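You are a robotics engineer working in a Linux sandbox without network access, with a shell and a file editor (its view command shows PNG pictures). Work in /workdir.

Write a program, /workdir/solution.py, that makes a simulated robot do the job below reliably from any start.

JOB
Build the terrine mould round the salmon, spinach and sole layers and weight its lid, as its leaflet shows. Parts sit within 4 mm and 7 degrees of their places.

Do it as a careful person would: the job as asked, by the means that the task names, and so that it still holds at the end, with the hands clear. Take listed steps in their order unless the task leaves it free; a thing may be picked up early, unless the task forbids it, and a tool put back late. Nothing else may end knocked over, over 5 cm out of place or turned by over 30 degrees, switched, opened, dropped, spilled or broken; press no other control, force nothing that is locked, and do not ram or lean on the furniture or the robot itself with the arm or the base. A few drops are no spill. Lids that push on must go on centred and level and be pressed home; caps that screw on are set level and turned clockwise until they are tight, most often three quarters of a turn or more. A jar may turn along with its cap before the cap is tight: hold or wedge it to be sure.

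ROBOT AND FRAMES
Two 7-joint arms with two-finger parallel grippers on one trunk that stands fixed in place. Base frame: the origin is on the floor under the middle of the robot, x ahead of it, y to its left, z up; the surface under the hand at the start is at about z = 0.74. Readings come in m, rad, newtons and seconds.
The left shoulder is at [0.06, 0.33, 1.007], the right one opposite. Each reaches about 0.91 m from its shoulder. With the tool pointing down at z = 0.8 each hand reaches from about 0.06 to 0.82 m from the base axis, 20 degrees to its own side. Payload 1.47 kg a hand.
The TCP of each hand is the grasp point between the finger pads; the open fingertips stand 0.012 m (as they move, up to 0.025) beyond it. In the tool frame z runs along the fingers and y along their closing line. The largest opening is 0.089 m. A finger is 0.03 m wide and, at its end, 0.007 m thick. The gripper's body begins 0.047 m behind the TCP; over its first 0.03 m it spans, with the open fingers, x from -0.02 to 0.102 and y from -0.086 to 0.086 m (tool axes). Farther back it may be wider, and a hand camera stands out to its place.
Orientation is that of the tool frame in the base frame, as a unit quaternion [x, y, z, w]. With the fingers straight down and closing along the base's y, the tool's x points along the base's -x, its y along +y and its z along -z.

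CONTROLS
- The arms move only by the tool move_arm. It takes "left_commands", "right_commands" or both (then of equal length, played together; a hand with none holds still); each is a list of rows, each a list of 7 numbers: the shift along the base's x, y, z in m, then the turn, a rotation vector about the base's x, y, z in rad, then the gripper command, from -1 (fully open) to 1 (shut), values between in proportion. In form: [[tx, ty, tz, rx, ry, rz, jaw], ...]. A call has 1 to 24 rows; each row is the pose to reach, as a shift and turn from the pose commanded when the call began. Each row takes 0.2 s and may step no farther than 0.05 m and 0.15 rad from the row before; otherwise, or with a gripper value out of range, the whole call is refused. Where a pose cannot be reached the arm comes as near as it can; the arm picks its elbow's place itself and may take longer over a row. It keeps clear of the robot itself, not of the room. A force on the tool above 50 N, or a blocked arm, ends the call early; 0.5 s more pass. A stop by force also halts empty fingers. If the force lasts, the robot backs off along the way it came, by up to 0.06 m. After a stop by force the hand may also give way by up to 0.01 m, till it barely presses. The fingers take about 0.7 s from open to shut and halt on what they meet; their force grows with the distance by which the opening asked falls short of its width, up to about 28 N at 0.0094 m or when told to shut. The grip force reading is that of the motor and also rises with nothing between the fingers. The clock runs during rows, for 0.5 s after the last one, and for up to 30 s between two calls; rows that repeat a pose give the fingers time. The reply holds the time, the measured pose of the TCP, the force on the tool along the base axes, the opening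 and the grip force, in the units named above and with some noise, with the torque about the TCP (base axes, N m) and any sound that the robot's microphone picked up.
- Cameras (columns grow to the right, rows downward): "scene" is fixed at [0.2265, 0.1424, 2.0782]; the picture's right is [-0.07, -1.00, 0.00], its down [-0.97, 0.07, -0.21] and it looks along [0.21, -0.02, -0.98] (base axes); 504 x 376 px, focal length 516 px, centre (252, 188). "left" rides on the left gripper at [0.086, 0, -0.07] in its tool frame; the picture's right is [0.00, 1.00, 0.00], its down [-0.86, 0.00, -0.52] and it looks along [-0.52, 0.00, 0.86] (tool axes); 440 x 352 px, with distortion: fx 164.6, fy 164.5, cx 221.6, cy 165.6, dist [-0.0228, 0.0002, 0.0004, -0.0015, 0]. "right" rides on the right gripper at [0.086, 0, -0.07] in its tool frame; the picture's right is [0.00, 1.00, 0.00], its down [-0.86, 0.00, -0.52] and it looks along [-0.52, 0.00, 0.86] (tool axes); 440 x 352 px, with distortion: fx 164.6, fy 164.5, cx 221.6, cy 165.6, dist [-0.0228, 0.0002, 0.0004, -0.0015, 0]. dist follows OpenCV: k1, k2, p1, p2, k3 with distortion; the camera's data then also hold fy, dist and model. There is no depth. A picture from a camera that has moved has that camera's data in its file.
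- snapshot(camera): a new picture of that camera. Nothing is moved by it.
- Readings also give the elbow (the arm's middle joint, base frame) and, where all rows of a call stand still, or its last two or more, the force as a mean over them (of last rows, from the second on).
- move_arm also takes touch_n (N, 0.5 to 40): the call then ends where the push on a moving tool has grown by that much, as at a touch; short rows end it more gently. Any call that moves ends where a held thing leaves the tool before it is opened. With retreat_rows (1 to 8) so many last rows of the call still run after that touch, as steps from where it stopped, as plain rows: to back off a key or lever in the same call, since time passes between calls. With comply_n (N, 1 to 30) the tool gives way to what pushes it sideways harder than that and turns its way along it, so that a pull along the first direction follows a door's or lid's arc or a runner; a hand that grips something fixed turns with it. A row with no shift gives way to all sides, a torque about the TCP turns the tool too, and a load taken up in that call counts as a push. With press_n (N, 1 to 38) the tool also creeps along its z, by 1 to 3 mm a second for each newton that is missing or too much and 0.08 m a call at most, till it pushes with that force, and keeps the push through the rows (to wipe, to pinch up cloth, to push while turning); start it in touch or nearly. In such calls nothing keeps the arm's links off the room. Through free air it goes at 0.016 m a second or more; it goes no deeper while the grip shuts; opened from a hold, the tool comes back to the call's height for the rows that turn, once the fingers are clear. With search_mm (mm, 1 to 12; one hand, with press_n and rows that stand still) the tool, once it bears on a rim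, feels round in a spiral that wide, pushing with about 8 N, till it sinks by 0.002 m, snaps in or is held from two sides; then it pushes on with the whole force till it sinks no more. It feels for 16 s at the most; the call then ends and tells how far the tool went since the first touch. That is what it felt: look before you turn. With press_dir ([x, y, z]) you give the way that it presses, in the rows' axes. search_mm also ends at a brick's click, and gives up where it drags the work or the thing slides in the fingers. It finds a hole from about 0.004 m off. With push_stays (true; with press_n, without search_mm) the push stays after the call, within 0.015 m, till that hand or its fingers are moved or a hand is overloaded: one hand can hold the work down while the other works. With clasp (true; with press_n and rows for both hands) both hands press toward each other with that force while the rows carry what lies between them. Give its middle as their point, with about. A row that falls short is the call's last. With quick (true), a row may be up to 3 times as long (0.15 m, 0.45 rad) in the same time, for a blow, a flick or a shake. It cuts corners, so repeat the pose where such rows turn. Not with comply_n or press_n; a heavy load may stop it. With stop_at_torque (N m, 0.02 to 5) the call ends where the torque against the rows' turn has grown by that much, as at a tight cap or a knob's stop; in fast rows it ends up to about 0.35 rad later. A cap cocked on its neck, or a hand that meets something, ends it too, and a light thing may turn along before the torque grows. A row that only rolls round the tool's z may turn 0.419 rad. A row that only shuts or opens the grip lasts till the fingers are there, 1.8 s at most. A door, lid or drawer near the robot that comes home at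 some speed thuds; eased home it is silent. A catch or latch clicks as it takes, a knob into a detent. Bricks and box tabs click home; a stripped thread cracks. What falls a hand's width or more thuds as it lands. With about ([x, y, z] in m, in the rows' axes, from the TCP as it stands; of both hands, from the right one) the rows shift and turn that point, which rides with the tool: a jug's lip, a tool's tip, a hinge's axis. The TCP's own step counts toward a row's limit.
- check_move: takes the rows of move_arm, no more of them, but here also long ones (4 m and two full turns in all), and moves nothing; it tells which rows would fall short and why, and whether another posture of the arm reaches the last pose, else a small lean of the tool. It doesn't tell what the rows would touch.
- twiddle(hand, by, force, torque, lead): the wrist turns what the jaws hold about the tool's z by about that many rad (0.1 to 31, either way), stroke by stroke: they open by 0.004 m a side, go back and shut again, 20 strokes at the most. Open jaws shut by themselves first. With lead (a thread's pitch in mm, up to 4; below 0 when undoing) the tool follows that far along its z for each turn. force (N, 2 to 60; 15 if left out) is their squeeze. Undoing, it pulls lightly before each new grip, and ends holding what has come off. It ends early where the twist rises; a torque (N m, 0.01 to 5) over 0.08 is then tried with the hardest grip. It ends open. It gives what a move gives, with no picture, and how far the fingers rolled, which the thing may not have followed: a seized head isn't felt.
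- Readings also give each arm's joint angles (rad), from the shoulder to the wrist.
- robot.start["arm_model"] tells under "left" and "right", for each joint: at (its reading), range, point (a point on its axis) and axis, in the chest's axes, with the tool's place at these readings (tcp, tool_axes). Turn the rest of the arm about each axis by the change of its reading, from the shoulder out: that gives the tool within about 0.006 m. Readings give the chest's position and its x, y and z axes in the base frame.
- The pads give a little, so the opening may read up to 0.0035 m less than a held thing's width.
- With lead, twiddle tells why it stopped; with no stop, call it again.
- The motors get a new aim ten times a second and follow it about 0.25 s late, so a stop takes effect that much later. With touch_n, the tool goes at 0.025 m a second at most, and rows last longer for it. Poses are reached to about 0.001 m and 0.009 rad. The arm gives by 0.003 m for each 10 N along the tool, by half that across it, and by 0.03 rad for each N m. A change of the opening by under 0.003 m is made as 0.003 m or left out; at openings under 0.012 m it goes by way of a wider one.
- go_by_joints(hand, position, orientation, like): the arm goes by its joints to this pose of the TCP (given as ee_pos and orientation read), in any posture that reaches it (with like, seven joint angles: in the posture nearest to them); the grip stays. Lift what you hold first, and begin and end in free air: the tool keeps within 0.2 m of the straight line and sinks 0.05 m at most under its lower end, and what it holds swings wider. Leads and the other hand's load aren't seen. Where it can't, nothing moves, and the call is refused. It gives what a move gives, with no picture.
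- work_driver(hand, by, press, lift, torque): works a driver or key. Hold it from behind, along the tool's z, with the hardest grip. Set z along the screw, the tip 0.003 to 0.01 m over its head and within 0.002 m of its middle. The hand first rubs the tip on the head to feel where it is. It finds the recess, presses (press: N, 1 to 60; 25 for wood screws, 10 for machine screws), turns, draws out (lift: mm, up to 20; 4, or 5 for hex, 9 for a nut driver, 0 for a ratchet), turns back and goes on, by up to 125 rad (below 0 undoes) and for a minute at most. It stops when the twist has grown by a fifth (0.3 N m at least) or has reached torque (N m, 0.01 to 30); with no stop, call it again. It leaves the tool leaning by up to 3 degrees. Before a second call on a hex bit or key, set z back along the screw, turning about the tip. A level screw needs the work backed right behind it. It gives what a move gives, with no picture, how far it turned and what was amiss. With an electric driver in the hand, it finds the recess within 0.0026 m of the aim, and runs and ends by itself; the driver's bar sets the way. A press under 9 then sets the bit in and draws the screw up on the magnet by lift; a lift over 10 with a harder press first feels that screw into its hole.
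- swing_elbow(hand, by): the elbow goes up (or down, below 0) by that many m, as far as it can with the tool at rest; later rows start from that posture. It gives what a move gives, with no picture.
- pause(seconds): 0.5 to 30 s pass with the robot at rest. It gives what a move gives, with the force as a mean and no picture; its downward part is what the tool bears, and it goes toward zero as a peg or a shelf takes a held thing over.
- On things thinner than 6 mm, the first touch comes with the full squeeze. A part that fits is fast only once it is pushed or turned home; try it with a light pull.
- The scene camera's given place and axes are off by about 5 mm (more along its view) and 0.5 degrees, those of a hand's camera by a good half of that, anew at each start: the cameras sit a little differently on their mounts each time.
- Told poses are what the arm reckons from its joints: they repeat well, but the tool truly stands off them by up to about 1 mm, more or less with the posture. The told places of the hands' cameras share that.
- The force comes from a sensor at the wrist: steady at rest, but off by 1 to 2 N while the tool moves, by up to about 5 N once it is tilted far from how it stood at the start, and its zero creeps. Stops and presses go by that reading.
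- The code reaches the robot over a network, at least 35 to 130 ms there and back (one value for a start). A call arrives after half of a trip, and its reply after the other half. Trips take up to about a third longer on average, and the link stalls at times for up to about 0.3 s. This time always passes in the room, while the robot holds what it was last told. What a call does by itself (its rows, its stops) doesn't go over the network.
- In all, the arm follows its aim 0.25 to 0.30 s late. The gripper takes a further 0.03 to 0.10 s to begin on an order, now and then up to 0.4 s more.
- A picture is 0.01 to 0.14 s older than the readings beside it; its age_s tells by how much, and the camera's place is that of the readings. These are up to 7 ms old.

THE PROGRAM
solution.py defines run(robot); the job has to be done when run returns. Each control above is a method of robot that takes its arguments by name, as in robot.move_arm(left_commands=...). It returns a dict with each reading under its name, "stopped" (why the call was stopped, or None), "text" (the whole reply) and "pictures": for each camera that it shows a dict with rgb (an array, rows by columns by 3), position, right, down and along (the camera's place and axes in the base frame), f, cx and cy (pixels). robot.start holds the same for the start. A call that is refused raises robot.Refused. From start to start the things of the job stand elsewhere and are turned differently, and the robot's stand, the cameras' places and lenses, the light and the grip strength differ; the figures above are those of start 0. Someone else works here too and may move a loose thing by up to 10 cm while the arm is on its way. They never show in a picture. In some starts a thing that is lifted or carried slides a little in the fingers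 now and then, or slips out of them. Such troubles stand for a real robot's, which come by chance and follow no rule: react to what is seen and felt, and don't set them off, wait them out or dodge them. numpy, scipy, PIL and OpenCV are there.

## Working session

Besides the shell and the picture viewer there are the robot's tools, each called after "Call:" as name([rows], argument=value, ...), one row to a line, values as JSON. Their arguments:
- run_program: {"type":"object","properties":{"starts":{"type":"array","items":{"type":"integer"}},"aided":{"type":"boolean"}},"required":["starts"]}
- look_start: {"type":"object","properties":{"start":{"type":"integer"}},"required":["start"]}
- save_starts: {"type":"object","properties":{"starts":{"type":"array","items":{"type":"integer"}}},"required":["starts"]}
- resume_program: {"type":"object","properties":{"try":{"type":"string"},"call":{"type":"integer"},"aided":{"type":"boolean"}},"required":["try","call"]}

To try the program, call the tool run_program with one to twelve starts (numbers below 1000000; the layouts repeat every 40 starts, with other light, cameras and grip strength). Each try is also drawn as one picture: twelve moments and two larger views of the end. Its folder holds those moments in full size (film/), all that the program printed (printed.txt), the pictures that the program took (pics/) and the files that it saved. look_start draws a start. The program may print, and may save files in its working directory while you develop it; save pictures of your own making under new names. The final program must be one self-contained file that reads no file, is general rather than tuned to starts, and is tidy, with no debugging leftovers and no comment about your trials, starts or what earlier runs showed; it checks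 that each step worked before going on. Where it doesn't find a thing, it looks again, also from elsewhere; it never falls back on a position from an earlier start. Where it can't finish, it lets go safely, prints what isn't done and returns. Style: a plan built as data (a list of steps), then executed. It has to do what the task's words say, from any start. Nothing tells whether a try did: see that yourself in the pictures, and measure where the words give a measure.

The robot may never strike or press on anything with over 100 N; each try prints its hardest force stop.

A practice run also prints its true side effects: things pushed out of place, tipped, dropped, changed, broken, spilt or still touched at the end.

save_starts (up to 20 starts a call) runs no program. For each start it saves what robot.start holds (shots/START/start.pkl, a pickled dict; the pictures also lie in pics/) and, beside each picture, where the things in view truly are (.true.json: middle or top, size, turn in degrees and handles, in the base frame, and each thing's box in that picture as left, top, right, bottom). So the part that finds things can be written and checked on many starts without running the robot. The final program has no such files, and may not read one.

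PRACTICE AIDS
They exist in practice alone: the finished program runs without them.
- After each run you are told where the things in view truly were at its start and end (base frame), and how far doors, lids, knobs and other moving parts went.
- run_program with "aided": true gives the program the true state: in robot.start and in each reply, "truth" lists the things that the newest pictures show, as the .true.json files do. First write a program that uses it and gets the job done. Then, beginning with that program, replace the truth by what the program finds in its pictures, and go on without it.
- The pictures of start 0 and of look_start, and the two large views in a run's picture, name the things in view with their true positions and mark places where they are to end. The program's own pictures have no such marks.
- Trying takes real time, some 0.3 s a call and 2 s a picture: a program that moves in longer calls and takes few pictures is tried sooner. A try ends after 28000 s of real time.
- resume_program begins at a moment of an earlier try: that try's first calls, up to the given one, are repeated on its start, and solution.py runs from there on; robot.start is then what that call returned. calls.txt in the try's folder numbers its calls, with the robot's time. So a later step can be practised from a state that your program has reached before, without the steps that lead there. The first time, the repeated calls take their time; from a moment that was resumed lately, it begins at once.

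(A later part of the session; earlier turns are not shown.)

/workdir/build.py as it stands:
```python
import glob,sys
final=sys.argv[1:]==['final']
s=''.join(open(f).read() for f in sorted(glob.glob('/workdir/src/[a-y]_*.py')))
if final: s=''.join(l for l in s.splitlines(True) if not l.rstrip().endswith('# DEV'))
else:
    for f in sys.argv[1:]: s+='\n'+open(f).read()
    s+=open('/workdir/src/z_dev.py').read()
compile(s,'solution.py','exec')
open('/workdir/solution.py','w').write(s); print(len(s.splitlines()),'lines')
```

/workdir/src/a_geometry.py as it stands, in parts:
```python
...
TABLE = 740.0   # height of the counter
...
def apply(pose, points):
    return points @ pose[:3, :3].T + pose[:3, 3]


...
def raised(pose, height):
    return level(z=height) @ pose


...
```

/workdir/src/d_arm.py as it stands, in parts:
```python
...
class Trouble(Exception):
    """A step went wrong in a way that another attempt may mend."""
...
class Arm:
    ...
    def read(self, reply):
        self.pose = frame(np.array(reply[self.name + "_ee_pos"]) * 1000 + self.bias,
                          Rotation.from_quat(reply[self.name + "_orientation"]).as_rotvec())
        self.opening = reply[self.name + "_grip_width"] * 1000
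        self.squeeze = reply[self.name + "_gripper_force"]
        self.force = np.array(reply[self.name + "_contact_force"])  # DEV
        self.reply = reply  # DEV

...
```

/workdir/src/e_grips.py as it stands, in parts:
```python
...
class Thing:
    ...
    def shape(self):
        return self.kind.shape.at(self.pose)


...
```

```bash
cd /workdir && cat src/f_job.py
```

```text
# ---------------------------------------------------------------- the job

COUNTER = (240, 880, -460, 500)
SURVEY = ((380, 220, 0.5, 0.0), (550, 200, 0.5, 0.0), (660, 150, math.pi, 0.4))   # x, y to the arm's side, roll, lean
NUDGES = ((0, 0), (0, 0), (0.7, 0), (-0.7, 0), (0, 0.7), (0, -0.7), (1.5, 0), (-1.5, 0), (0, 1.4), (0, -1.4))


def half_turns(pose):
    return round(heading(pose) / math.pi) * math.pi


def square(centre, half):
    return centre[0] - half, centre[0] + half, centre[1] - half, centre[1] + half


def resting_spread(thing, shift):
    """How far a thing may be from where it was seen. A clamp, or a thing that was disturbed, may rest askew on something."""
    kind = thing.kind
    height, tilt = (2.5, 0.06) if kind is CLAMP else (1.0, 0.03) if thing.disturbed else (0.4, 0.003)
    unturned = kind is WEIGHT and thing.pose[2, 2] > 0.9
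    return shift, shift, height, tilt, tilt, 1e-4 if unturned else shift / np.ptp(kind.shape.places[:, 0]) * 2


def rests(kind, heights, tilt=(0, 0, 0)):
    """The ways in which a thing may lie at these heights, as poses over the origin."""
    poses = [frame(turn=tilt) @ frame(turn=(fall, 0, 0)) @ frame(-kind.shape.middle) for fall in (0, *kind.falls)]
    return [raised(pose, height - apply(pose, kind.shape.places)[:, 2].min()) for pose in poses for height in heights]


def plausibility(places, others):
    """Falls from 1 as a thing sinks into the counter or into others, or, lying flat, borrows their edges."""
    heights = places[:, 2]
    free = others.distance(places[heights > heights.mean()]) > (5 if np.ptp(heights) < 10 else 0.5)
    return free.mean() / (1 + 0.1 * max(TABLE - 0.5 - heights.min(), 0))


def misfit(thing, seat):
    """How far the thing is from the seat: along the seat's x, y and z, and its turn."""
    error = inverse(seat) @ thing.pose
    yaw = 0.0 if thing.kind is WEIGHT else wrapped(heading(error), math.pi)
    return np.array([*error[:3, 3], math.hypot(yaw, math.acos(min(error[2, 2], 1)))])


class Job:
    def __init__(self, robot):
        self.arms = [Arm(robot, name) for name in ("left", "right")]
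        self.things = []
        self.base = None

    def every(self, kind):
        return [thing for thing in self.things if thing.kind is kind]

    def besides(self, *things):
        return [other for other in self.things if other not in things]

    def screen(self, *things):
        """What may hide these things."""
        return union(other.shape for other in self.besides(*things) if other.kind not in (RACK, TRAY))

    def built(self):
        return [thing for thing in self.things if thing.place is not None]

    def mould(self):
        return union(thing.shape for thing in self.built())

    def nearest(self, spot):
        return min(self.arms, key=lambda arm: np.linalg.norm(spot - arm.shoulder))

    def use(self, arm):
        for other in self.arms:
            if other is not arm:
                other.park()

    # ------------------------------------------------------------ finding things

    def survey(self):
        views = []
        for arm in self.arms:
            self.use(arm)
            for x, y, roll, lean in SURVEY:
                arm.travel(arm.over(x, y * arm.side, 985, roll, lean))
                views.append(arm.look())
        return views

    def look_around(self, arm, spot, height):
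        self.use(arm)
        arm.set_opening(WIDEST)
        views = []
        for roll in (0.6, 2.4, 4.2):
            pose = arm.over(*spot[:2], height, roll) @ level(-20, 45)
            pose = level(*unit(arm.wrist(pose)[:2]) * min(arm.slack(pose) - 35, 0)) @ pose
            (arm.move if views else arm.travel)(pose)
            views.append(arm.look())
        return views

    def locate(self, thing, views, area, ways):
        """The best match for the thing in the area, starting from these ways of lying: how good it is, and its pose."""
        kind, screen, best = thing.kind, self.screen(thing), (0.0, thing.pose)
        guesses = [guess for rest in ways for guess in itertools.islice(search(kind, rest, views, area, screen), 3)]
        for count, (score, guess) in enumerate(sorted(guesses, key=lambda guess: -guess[0])):
            if count >= (10 if thing.disturbed else 4) and best[0] > 0.45:
                break
            starts = [(guess, 5 if kind is LONG_WALL else 3, 0.0)] if abs(guess[2, :3]).max() > 0.999 else []
            if thing.disturbed:
                starts.append((fit(kind.shape, guess, views, screen, (4, 4, 4, 0.13, 0.13, 0.06))[0], 2, 0.025))
            for pose, shift, doubt in starts:
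                pose, share = fit(kind.shape, pose, views, screen, resting_spread(replace(thing, pose=pose), shift))
                merit = share * score ** 0.25 * plausibility(apply(pose, kind.shape.places), screen) - doubt
                best = max(best, (merit, pose), key=lambda match: match[0])
                LOG('  candidate', count, kind.name, apply(pose, kind.shape.middle), 'tilt %.0f' % np.degrees(np.arccos(min(pose[2, 2], 1))), doubt, round(score, 2), round(share, 2), round(merit, 2))  # DEV
        LOG('locate', kind.name, apply(best[1], kind.shape.middle), 'tilt %.0f' % np.degrees(np.arccos(min(best[1][2, 2], 1))), round(np.degrees(heading(best[1]))), round(best[0], 2))  # DEV
        return best

    def calibrate(self, arm, survey):
        """Corrects where the camera sits on the hand, from pictures of the base."""
        views = self.look_around(arm, self.base.pose[:3, 3], 885) + [view for view in survey if view.arm is arm]
        arm.mount = CAMERA_MOUNT
        self.base.pose, share = fit(BASE.shape, self.base.pose, views, Shape(), (5, 5, 0.3, 0.002, 0.002, 0.04),
                                    mount_spread=(2.5, 2.5, 4, 0.005, 0.005, 0.005))
        LOG('calibrate', arm.name, self.base.pose[:3, 3], round(share, 2), (inverse(CAMERA_MOUNT) @ arm.mount)[:3, 3], turn_of(inverse(CAMERA_MOUNT) @ arm.mount) * 1e3)  # DEV
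        return share > 0.45

    def take_stock(self):
        self.base = Thing(BASE, level(z=TABLE), level())
        self.things = [self.base]
        for _ in range(3):
            views = self.survey()
            _, self.base.pose = next(search(BASE, level(z=TABLE), views, COUNTER, Shape()))
            if all(self.calibrate(arm, views) for arm in self.arms[::-1]):
                break
        else:
            raise Trouble("the base was not found")
        for kind in (TRAY, SALMON, SPINACH, SOLE, RACK, CLAMP, CLAMP, WEIGHT, WEIGHT, LID):
            thing = Thing(kind, level(z=TABLE))
            area = square(self.every(TRAY)[0].pose[:2, 3], 110) if kind in LAYERS else COUNTER
            _, thing.pose = self.locate(thing, views, area, rests(kind, [kind.foot]))
            self.things.append(thing)
            if kind is RACK:
                self.things += [Thing(wall, thing.pose @ slot) for wall, slot in RACK_SLOTS]

    def find_near(self, thing, pose):
        kind, spot = thing.kind, apply(pose, thing.kind.shape.middle)
        heights = {TABLE, TABLE + 9, TABLE + 18, kind.foot, self.mould().places[:, 2].max()}
        heights |= {TABLE + step.places[0][2, 3] for step in PLAN if step.kind is kind}
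        askew = [rest for tilt in ((0.3, 0, 0), (0, 0.3, 0)) for rest in rests(kind, [TABLE, TABLE + 9], tilt)]
        views = self.look_around(self.nearest(spot), spot, HIGH)
        return self.locate(thing, views, square(spot, 130), rests(kind, heights) + askew)

    def find_again(self, thing, widely):
        """Looks round the place where the thing was last known and, if that leaves doubt, over the whole counter."""
        thing.disturbed = True
        score, pose = self.find_near(thing, thing.pose)
        if widely or score < 0.42:
            _, guess = self.locate(thing, self.survey(), COUNTER, rests(thing.kind, [TABLE]))
            far = self.find_near(thing, guess)
            score, pose = far if far[0] > score + 0.1 else (score, pose)
        if score < 0.3:
            raise Trouble(f"the {thing.kind.name} was not found")
        thing.pose = pose

    def find_mould(self):
        """Makes sure where the base stands, with all that is built on it."""
        spot = self.base.pose[:3, 3]
        views = self.look_around(self.nearest(spot), spot, HIGH)
        with contextlib.suppress(Trouble):
            return self.sight_mould(views, 3)
        kind = Kind("mould", self.mould().at(inverse(self.base.pose)), ANY_COLOUR)
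        for _, pose in itertools.islice(search(kind, level(z=TABLE), views, square(spot, 140), Shape()), 4):
            with contextlib.suppress(Trouble):
                return self.sight_mould(views, 3, pose @ level(yaw=half_turns(inverse(pose) @ self.base.pose)))
        raise Trouble("the mould was not found")

    def sight(self, thing, views, spread):
        """Corrects a loose thing's pose from near pictures, of which the last has to show it."""
        kind, screen = thing.kind, self.screen(thing)
        pose, _ = fit(kind.shape, thing.pose, views, screen, spread)
        _, share = fit(kind.shape, pose, views[-1:], screen, resting_spread(thing, 0.3))
        LOG('sight', kind.name, pose[:3, 3], pose[:3, 3] - thing.pose[:3, 3], turn_of(pose @ inverse(thing.pose)) * 1e3, round(share, 2))  # DEV
        if share < (0.38 if views[1:] else 0.45):
            raise Trouble(f"the {kind.name} is not where it was")
        thing.pose = pose

    def sight_mould(self, views, shift, guess=None):
        """Corrects the pose of the base with all that is built on it."""
        before = self.base.pose
        guess = level(*before[:2, 3], TABLE, heading(before)) if guess is None else guess
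        pose, share = fit(self.mould().at(inverse(before)), guess, views, self.screen(*self.built()),
                          (shift, shift, 0.6, 0.002, 0.002, shift / 150))
        LOG('mould', pose[:3, 3], (inverse(before) @ pose)[:3, 3], turn_of(inverse(before) @ pose) * 1e3, round(share, 2))  # DEV
        if share < 0.4:
            raise Trouble("the mould is not where it was")
        for thing in self.built():
            thing.pose = pose @ inverse(before) @ thing.pose

    def sight_load(self, thing, grip, view):
        """Where the thing is, which may have slid down in the fingers. Returns by how much."""
        shape, pose = thing.kind.held or thing.kind.shape, view.tool @ inverse(grip.tool)
        drops = np.arange(-3, grip.hold.depth, 0.5)
        scores = slide_scores(shape, pose, view, self.screen(thing), drops)
        slide = drops[np.argmax(scores + 0.06 * (abs(drops) < 1))]
        LOG('load', thing.kind.name, slide, '%.2f/%.2f' % (scores.max(), scores[abs(drops - slide) > 2.5].max()))  # DEV
        slide = slide if slide > 1.2 else 0.0
        thing.pose = raised(pose, -slide)
        return slide

    # ------------------------------------------------------------ handling things

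    def choose(self, step):
        """The next part of the step, its place and its grips, such that the other part can follow."""
        loose = [thing for thing in self.every(step.kind) if thing.place is None]
        free = [place for place in step.places if not any(thing.place is place for thing in self.things)]
        lift = max(step.entries, default=0) + 14
        moves = list(itertools.product(loose, free))
        astray = [(thing, place) for thing, place in moves if np.linalg.norm(misfit(thing, self.base.pose @ place)[:2]) < 20]
        plans = [astray[:1]] if astray else [zip(loose, places) for places in itertools.permutations(free)]
        plans = [[(thing, place, choose_grips(self.arms, thing, self.besides(thing), self.base.pose @ place, lift))
                  for thing, place in plan] for plan in plans]
        plan = min(plans, key=lambda moves: sum(effort(chosen) for _, _, chosen in moves))
        thing, place, chosen = min(plan, key=lambda move: effort(move[2]))
        if not chosen:
            raise Defeat(f"no grip takes the {step.kind.name} to its place")
        for grip in chosen: LOG('\nCHOOSE', thing.kind.name, thing.pose[:3, 3], place[:3, 3], grip.arm.name, 'cost %.1f' % grip.cost, 'tilt %.0f' % np.degrees(np.arcsin((inverse(grip.hold.face) @ grip.tool)[2, 0])), 'depth', grip.hold.depth, 'lean', grip.hold.lean, 'at', grip.hold.face[:3, 3])  # DEV
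        return thing, place, chosen

    def clear_height(self, load, start, goal, ignored=()):
        """How high the TCP has to be for the load, given in the tool frame, to pass over what lies between two poses."""
        way = np.linspace(start[:2, 3], goal[:2, 3], 20)
        places = union(other.shape for other in self.besides(*ignored)).places
        passed = np.linalg.norm(places[:, None, :2] - way, axis=2).min(1) < 125
        hang = max((pose[2, 3] - apply(pose, load.places)[:, 2]).max() for pose in (start, goal))
        return places[passed, 2].max(initial=TABLE) + hang + 24

    def pick(self, thing, grip):
        """Looks at the thing from above, and takes it."""
        arm = grip.arm
        self.use(arm)
        arm.set_opening(grip.hold.width + grip.hold.room)
        tool = grip.taking(thing.pose)
        aside = (thing.shape.middle - (tool @ CAMERA_MOUNT)[:3, 3])[:2]
        overhead = level(*unit(aside) * np.clip(np.linalg.norm(aside) - 30, 0, 60)) @ tool
        overhead = arm.across(thing.pose, tool[2, 3]) if thing.kind in LAYERS else overhead
        height = max(self.clear_height(hand(arm.asked), tool, overhead) - tool[2, 3], 60)
        arm.travel(arm.within_reach(raised(overhead, height)))
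        view = arm.look()
        self.sight(thing, [view], resting_spread(thing, 4))
        arm.move(raised(grip.taking(thing.pose), height))
        self.take(thing, grip, view)

    def take(self, thing, grip, view):
        """Looks at the thing again from close by, and shuts the fingers on it."""
        arm, hold = grip.arm, grip.hold
        arm.move(grip.taking(thing.pose, hold.depth + 6), 15)
        self.sight(thing, [view, arm.look()], resting_spread(thing, 0.6))
        touched = arm.move(grip.taking(thing.pose, 3), 3, touch=3)
        if touched or not hold.feel and arm.move(grip.taking(thing.pose), 1.5, touch=3):
            raise Trouble(f"the fingers met something beside the {thing.kind.name}")
        if hold.feel and arm.move(grip.taking(thing.pose, -6), 0.6, touch=1.5):
            arm.lift(fingertip(hold.width) - fingertip(arm.opening), 1.5)
        arm.set_opening(hold.squeeze)
        thing.disturbed, grip.origin = True, arm.aimed
        self.check_hold(thing, grip)
        slip = inverse(arm.look().tool @ inverse(grip.tool) @ hold.face) @ thing.pose @ hold.face
        LOG('slip', slip[:3, 3], turn_of(slip) * 1e3, 'w %.1f/%.1f' % (arm.opening, arm.squeeze))  # DEV
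        grip.tool = hold.face @ inverse(frame(slip[:3, 3] * (1, 0, 1), turn_of(slip) * (0, 1, 0))) @ inverse(hold.face) @ grip.tool

    def hand_over(self, thing, giver, taker, place):
        """The taker gets the thing out of the giver's fingers, and brings it upright."""
        spot, upright = thing.shape.middle, self.base.pose @ place @ taker.flip
        giver.arm.lift(20, 7)
        self.check_hold(thing, giver)
        helper = Thing(Kind("hand", hand(giver.hold.width), ANY_COLOUR), meeting(giver, taker) @ giver.tool)
        self.things.append(helper)
        try:
            giver.arm.travel(helper.pose)
            self.check_hold(thing, giver)
            helper.pose, thing.pose = giver.arm.pose, giver.part()
            taker.arm.set_opening(taker.hold.width + taker.hold.room)
            taker.arm.travel(taker.taking(thing.pose, 70))
            view = taker.arm.look()
            self.sight(thing, [view], (2.5, 2.5, 2.5, 0.07, 0.07, 0.07))
            self.take(thing, taker, view)
        except Trouble:
            self.let_go(taker)
            taker.arm.park()
            giver.arm.travel(raised(giver.origin, 150))
            raise
        finally:
            self.things.remove(helper)
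        self.let_go(giver)
        giver.arm.park()
        taker.origin = level(*spot[:2], TABLE, heading(upright)) @ taker.tool
        taker.arm.travel(raised(upright @ taker.tool, 150))

    def check_hold(self, thing, grip):
        if abs(grip.arm.opening - grip.hold.width + 0.8) > 2.5 or grip.arm.squeeze < 1.5:
            raise Trouble(f"the {thing.kind.name} is not in the fingers")

    def carry(self, thing, grip, goal):
        """Takes the thing over what is on its way, and down to the goal."""
        arm = grip.arm
        load = hand(arm.opening) + thing.kind.shape.at(inverse(grip.tool))
        height = max(self.clear_height(load, arm.pose, goal, [thing]), goal[2, 3], arm.pose[2, 3] + 25)
        arm.lift(20, 7)
        self.check_hold(thing, grip)
        arm.rise(height)
        arm.move(raised(goal, height - goal[2, 3]), 30)
        if height > goal[2, 3] + 2:
            arm.move(goal, 15)
        self.check_hold(thing, grip)

    def aim(self, thing, grip, step, place, shift):
        """From one picture of both: the seat on the mould, and how far the held thing has slid."""
        view = grip.arm.look()
        slide = self.sight_load(thing, grip, view)
        self.sight_mould([view], shift)
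        mouth, strays = np.array([0, 0, max(step.entries, default=0.0)]), []
        for guide in self.every(step.guides):
            guide.pose, share = fit(guide.kind.shape, guide.pose, [view], self.screen(guide), (0.5, 0.5, 0.2, 0.002, 0.002, 0.003))
            flip = level(yaw=half_turns(inverse(self.base.pose @ guide.place) @ guide.pose))
            strays.append(apply(guide.pose @ flip @ inverse(guide.place) @ place, mouth) - apply(self.base.pose @ place, mouth))
            LOG('guide', misfit(guide, self.base.pose @ guide.place) * (1, 1, 1, 1e3), round(share, 2))  # DEV
        stray = np.mean(strays, axis=0)[:2] if strays else (0, 0)
        base = level(*self.base.pose[:3, 3], heading(self.base.pose))
        return level(*stray) @ base @ place, slide

    def insert(self, thing, grip, step, place):
        """Brings the held thing down through each narrow opening till it stands on its seat."""
        arm, entries = grip.arm, step.entries or (0,)

        def lower(height, stride, offset, touch=2.5):
            touched = arm.move(seat @ raised(offset, height + slide) @ grip.flip @ grip.tool, stride, touch)
            self.check_hold(thing, grip)
            return touched

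        def reached():
            return (inverse(seat) @ grip.part())[2, 3] - slide

        self.carry(thing, grip, raised(self.base.pose @ place @ grip.flip @ grip.tool, entries[0] + 24))
        seat, slide = self.aim(thing, grip, step, place, 3)
        for entry, following in zip(entries, entries[1:] + (None,)):
            for nudge in NUDGES:
                offset = level(*nudge) @ (step.sidle[0] if following else level())
                lower(entry + 6, 4, offset)
                seat, slide = self.aim(thing, grip, step, place, 1)
                touched = lower(entry + 3, 1.5, offset)
                touched = touched or entry and lower(entry - 3.5, 0.7, offset)
                touched = touched or following and lower(following + 6, 3, offset)
                LOG('entry', entry, nudge, touched, 'height %.1f' % reached())  # DEV
                if not touched or not entry or reached() < 2:
                    break
                arm.lift(5, 2.5)
            else:
                raise Trouble(f"the {thing.kind.name} does not go in")
            if following and step.sidle[1:]:
                seat, slide = self.aim(thing, grip, step, place, 1)
                for offset in step.sidle[1:]:
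                    lower(following + 6, 0.7, offset, touch=6)
        floor = max(grip.hold.short - slide, -3) if grip.hold.short else -3
        touched = touched or reached() > max(floor, 0) + 4 and lower(max(floor, 0) + 3, 3, offset, touch=4)
        touched = touched or lower(floor, 0.7, offset, touch=1.5)
        LOG('seat', touched, 'height %.1f' % reached())  # DEV
        thing.pose = raised(grip.part(), -slide)

    def let_go(self, grip):
        arm, grip.origin = grip.arm, None
        arm.set_opening(max(grip.hold.width + 12, arm.asked))
        out = (grip.part() @ grip.hold.face)[:3, 2]
        arm.move(level(*out * 25) @ arm.aimed, 8)
        arm.move(level(*out * 35) @ arm.aimed, 20)

    def back_off(self, thing, grip):
        """Puts the thing back if it is still held, and takes the hand away."""
        if grip.origin is not None:
            with contextlib.suppress(Trouble):
                self.check_hold(thing, grip)
                self.carry(thing, grip, raised(grip.origin, 30))
                grip.arm.move(grip.origin, 1.5, touch=2.5)
            thing.pose = grip.part()
        self.let_go(grip)

    def measure(self, thing, place, views):
        """Sets the pose of a thing that was let go over its place. Returns the share of its edges that are seen."""
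        kind, screen = thing.kind, self.screen(thing)
        pose, drops = level(*thing.pose[:2, 3], TABLE + place[2, 3], heading(thing.pose)), np.arange(-26, 1.0)
        scores = sum(slide_scores(kind.shape, pose, view, screen, drops) for view in views)
        spread = (1.5, 1.5, 0.6, 0.03 if kind is LONG_WALL else 0.006, 0.006, 1e-4 if kind is WEIGHT else 0.02)
        thing.pose, share = fit(kind.shape, raised(pose, -drops[np.argmax(scores + 0.1 * (drops > -2))]), views, screen, spread)
        LOG('INSPECT', thing.kind.name, round(share, 2), misfit(thing, self.base.pose @ place) * (1, 1, 1, 1e3), 'top %.1f' % apply(inverse(self.base.pose @ place) @ thing.pose, np.array([0, 0, 74]))[1] if kind is LONG_WALL else '', drops[scores.argmax()], '%.2f/%.2f' % (scores.max(), scores[abs(drops - drops[scores.argmax()]) > 2.5].max()))  # DEV
        return share

    def inspect(self, thing, arm, step, place):
        """Looks along and across the mould to see that the thing sits in its place, and its fellow still does."""
        views = [arm.look()]
        height = max(self.clear_height(hand(arm.opening), arm.pose, arm.across(self.base.pose, HIGH)), TABLE + 130)
        arm.rise(height)
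        arm.move(arm.across(self.base.pose, height))
        views.append(arm.look())
        self.sight_mould(views, 1)
        fellows = [(other, other.place) for other in self.every(LONG_WALL) if step.kind is LONG_WALL and other.place is not None]
        for other, place in [(thing, place)] + fellows:
            if self.measure(other, place, views) < 0.45:
                raise Trouble(f"the {other.kind.name} is not seen in its place")
            other.place = place if all(abs(misfit(other, self.base.pose @ place)) < step.tolerance) else None

    def do(self, step):
        """Takes each part of the step to its place. After trouble it looks afresh and tries again."""
        missing, doubts = None, 0
        for _ in range(10):
            grip = None
            try:
                if missing:
                    self.find_mould()
                    self.find_again(missing, widely=doubts % 3 == 0)
                    missing = None
                thing, place, (grip, *takers) = self.choose(step)
                self.pick(thing, grip)
                for taker in takers:
                    self.hand_over(thing, grip, taker, place)
                    grip = taker
                self.insert(thing, grip, step, place)
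                self.let_go(grip)
                self.inspect(thing, grip.arm, step, place)
            except Trouble as trouble:
                print("Once more:", trouble)
                LOG('TROUBLE', trouble)  # DEV
                doubts += 1
                if grip:
                    self.back_off(thing, grip)
                    missing = thing if thing.place is None else None
            if all(other.place is not None for other in self.every(step.kind)):
                return
        raise Defeat(f"the {step.kind.name} does not get to its place")


def run(robot):
    job, left = Job(robot), list(PLAN)
    try:
        job.take_stock()
        while left:
            job.do(left[0])
            del left[0]
        print("The mould is built.")
    except (Trouble, Defeat, robot.Refused) as reason:
        print(f"Stopped, as {reason}. Not done:", ", ".join(step.kind.name for step in left))
    for arm in job.arms:
        with contextlib.suppress(Trouble, robot.Refused):
            arm.park()
```

```bash
cd /workdir && cat src/z_dev.py dev.py lg.py ev.py; ls runs | tail -30
```

```text
# ---- development only
import re, pickle as _pickle, traceback as _tb, time as _time
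np.set_printoptions(precision=1, suppress=True, linewidth=250)
_log = None
def LOG(*a):
    global _log
    if _log is None: _log = open('log.txt', 'w')
    print(*a, file=_log, flush=True)
_views, _fits = [], []
_fit = fit
def fit(shape, pose, views, others, spread, mount_spread=None):
    before = [(v.arm.mount.copy(), None) for v in views]
    r = _fit(shape, pose, views, others, spread, mount_spread)
    import sys
    _fits.append(dict(who=sys._getframe(1).f_code.co_name, shape=(shape.solids, shape.places.astype('f4'), shape.ways.astype('f4'), shape.roundings.astype('f4')), pose=pose, views=[v.id for v in views], arms=before, others=others.solids, spread=spread, mount_spread=mount_spread, result=r))
    return r
_look = Arm.look
def _look2(self):
    v = _look(self); v.id = len(_views)
    _views.append(dict(picture=v.lens, name=self.name, opening=self.opening, mount=self.mount))
    LOG('  look', v.id, 'fit#', len(_fits))
    return v
Arm.look = _look2
_run = run
def run(robot):
    t0 = _time.process_time()
    try:
        _run(robot)
    except Exception:
        LOG(_tb.format_exc()); print(_tb.format_exc()[-600:])
    LOG('cpu', round(_time.process_time() - t0))
    _pickle.dump((_views, _fits), open('rec.pkl', 'wb'))
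import glob,pickle,json,numpy as np,cv2,time,sys
from mont import mont
for f in sorted(glob.glob('/workdir/src/[a-y]_*.py')): exec(compile(open(f).read(),f,'exec'))
LOG=lambda *a:None
np.set_printoptions(precision=2,suppress=True,linewidth=200)
class FakeArm:
    def __init__(s,name,mount=None):
        s.name=name; s.opening=9; s.offset=np.eye(4)
        s.told_mount=np.eye(4); s.told_mount[:3,:3]=np.array([[0,1,0],[-.8557,0,-.5175],[-.5175,0,.8557]]).T; s.told_mount[:3,3]=[86,.9,-70]
        if mount is not None: s.told_mount=mount
        s.mount=CAMERA_MOUNT.copy()
def tool_of(st,h):
    T=np.eye(4);T[:3,:3]=Rotation.from_quat(st[h+'_orientation']).as_matrix();T[:3,3]=np.array(st[h+'_ee_pos'])*1e3;return T
KN={'fillet tray':TRAY,'mould base':BASE,'draining rack':RACK,'salmon layer':SALMON,'spinach layer':SPINACH,'sole layer':SOLE,'long wall':LONG_WALL,'end wall':END_WALL,'wall clamp':CLAMP,'press lid':LID,'press weight':WEIGHT}
def true_pose(t):
    k=KN[t['name']]; return level(t['centre'][0]*1e3,t['centre'][1]*1e3,t['foot_top_z'][0]*1e3,np.radians(t['yaw']+(90 if k is CLAMP else 0)))
def load7(i):
    S,st,cams=pickle.load(open(f'/workdir/runs/007_start{i}/shots.pkl','rb'))
    arms={h:FakeArm(h,inverse(tool_of(st,h))@camera_pose(cams[h])) for h in('left','right')}
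    V=[];T=[]
    for tag,h,p,w,tr in S:
        arms[h].opening=w*1e3; v=View(p,arms[h]); v.tag=tag; V.append(v)
        for t in tr:
            if not any(o['name']==t['name'] and np.linalg.norm(np.subtract(o['centre'],t['centre']))<.005 for o in T): T.append(t)
    return arms,V,T
L7=[0,2,4,5,12,18,20,21,29,30,33,38]
def overlay(v,shapes,others=None,k=3,mask=True):
    im=v.image[:300,:,::-1].copy()
    if mask: im[v.clear[:300]==0]=im[v.clear[:300]==0]*.8+(0,40,0)
    im=cv2.resize(np.clip(im,0,255).astype(np.uint8),None,fx=k,fy=k,interpolation=cv2.INTER_CUBIC)
    for i,s in enumerate(shapes):
        oth=union(shapes[:i]+shapes[i+1:])
        P,_,_,_=v.profiles(s,oth,np.zeros(1))
        for u in v.project(P): cv2.circle(im,tuple(int(a) for a in ((u+.5)*k-.5).round()),1,[(0,0,255),(255,0,255),(255,255,0),(0,255,255)][i%4],-1)
    return im
def load_rec(d):
    vs,fs=pickle.load(open(f'/workdir/runs/{d}/rec.pkl','rb')); V=[]
    for v in vs:
        a=FakeArm(v['name']); a.opening=v['opening']; a.fix=CAMERA_MOUNT@inverse(v.get('told_mount',CAMERA_MOUNT)); a.mount=a.fix@v['mount']
        V.append(View(v['picture'],a))
    return V,fs
def fit_parts(V,f):
    sh=Shape(f['shape'][0],*[x.astype(float) for x in f['shape'][1:]]); vs=[V[i] for i in f['views']]
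    for v,(m,o) in zip(vs,f['arms']): v.arm.mount=v.arm.fix@m
    return sh,vs,Shape(f['others'])
def show_fit(V,f,k=3,start=False):
    sh,vs,oth=fit_parts(V,f); v=vs[0]
    im=cv2.resize(np.clip(v.image[:300,:,::-1],0,255).astype(np.uint8),None,fx=k,fy=k,interpolation=cv2.INTER_CUBIC)
    P,_,_,_=v.profiles(sh.at(f['pose'] if start else f['result'][0]),oth,np.zeros(1))
    for u in v.project(P): cv2.circle(im,tuple(int(a) for a in ((u+.5)*k-.5).round()),1,(0,0,255),-1)
    return im
def kind_of(sh):
    n=len(sh.solids); e=np.ptp(sh.places,axis=0)
    return {9:LONG_WALL,3:CLAMP,4:LID}.get(n) or (END_WALL if e[2]>70 else WEIGHT if e[2]>25 else SALMON)
import sys,re
# lg.py run pattern [from-regex [n]]
L=open(f'/workdir/runs/{sys.argv[1]}/log.txt').read().splitlines()
if len(sys.argv)>3:
    k=sys.argv[3].split('#'); m=[i for i,l in enumerate(L) if re.search(k[0],l)]; L=L[m[int(k[1]) if len(k)>1 else 0]:]
L=[re.sub(r'(?<=\d)\.(?=[ \]])','',re.sub(r' +',' ',l).replace('[ ','[').replace(' ]',']'))[:230] for l in L if re.search(sys.argv[2],l)]
print('\n'.join(L[:int(sys.argv[4]) if len(sys.argv)>4 else 120]))
import glob,re,sys
for f in sorted(sum((glob.glob(f'runs/{p}*/log.txt') for p in sys.argv[1:]),[])):
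    L=open(f).read().splitlines(); cur=''; since=[]; seen=False
    for l in L:
        l=re.sub(r' +',' ',l).replace('[ ','[').strip()
        if l.startswith('CHOOSE'): cur=l; since=[]; seen=False
        if l.startswith('slip'): since=[]; t0=tl
        if l.startswith('move'):
            tl=float(re.search(r' t ([\d.]+)',l).group(1)); since.append(l)
        if 'TROUBLE' in l and ('left the tool' in l or 'not in the fingers' in l):
            m=since[-1]
            g=[float(x) for x in re.search(r'\[(.*?)\]',m).group(1).split()]; e=[float(x) for x in re.search(r'err \[(.*?)\]',m).group(1).split()]
            print(f[5:-8],'OUT',' '.join(cur.split()[1:3]),'move#',len(since),'dt %.1f'%(tl-t0),'at',[round(a+b) for a,b in zip(g,e)],'from',re.search(r'\[(.*?)\]',cur).group(1),re.search(r'tilt \S+',cur).group(0),re.search(r'row \d+',l).group(0) if 'row' in l else '')
        if l.startswith('load') and not seen and '[' not in l:
            v=float(l.split()[-2]); sc=float(l.split()[-1].split('/')[0])
            if v>2.2 or v<-2.7: print(f[5:-8],'SLIDE',l,re.search(r'tilt \S+',cur).group(0)); seen=True
015_start3
015_start4
015_start6
015_start9
016_start1
016_start10
016_start11
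016_start13
016_start14
016_start15
016_start16
016_start3
016_start4
016_start6
016_start7
016_start8
017_start0
017_start1
017_start10
017_start11
017_start13
017_start14
017_start3
017_start4
017_start6
017_start7
018_start17
018_start22
018_start30
018_start8
```

```bash
cd /workdir && python3 - <<'E'
import re
p='src/f_job.py'; s=open(p).read()
s=s.replace("""            raise Trouble(f"the {thing.kind.name} was not found")
        thing.pose = pose
""","""            raise Trouble(f"the {thing.kind.name} was not found")
        thing.pose = raised(pose, max(TABLE - apply(pose, thing.kind.shape.places)[:, 2].min(), 0))
""")
open(p,'w').write(s)
E
python3 build.py
```

```text
1242 lines
```

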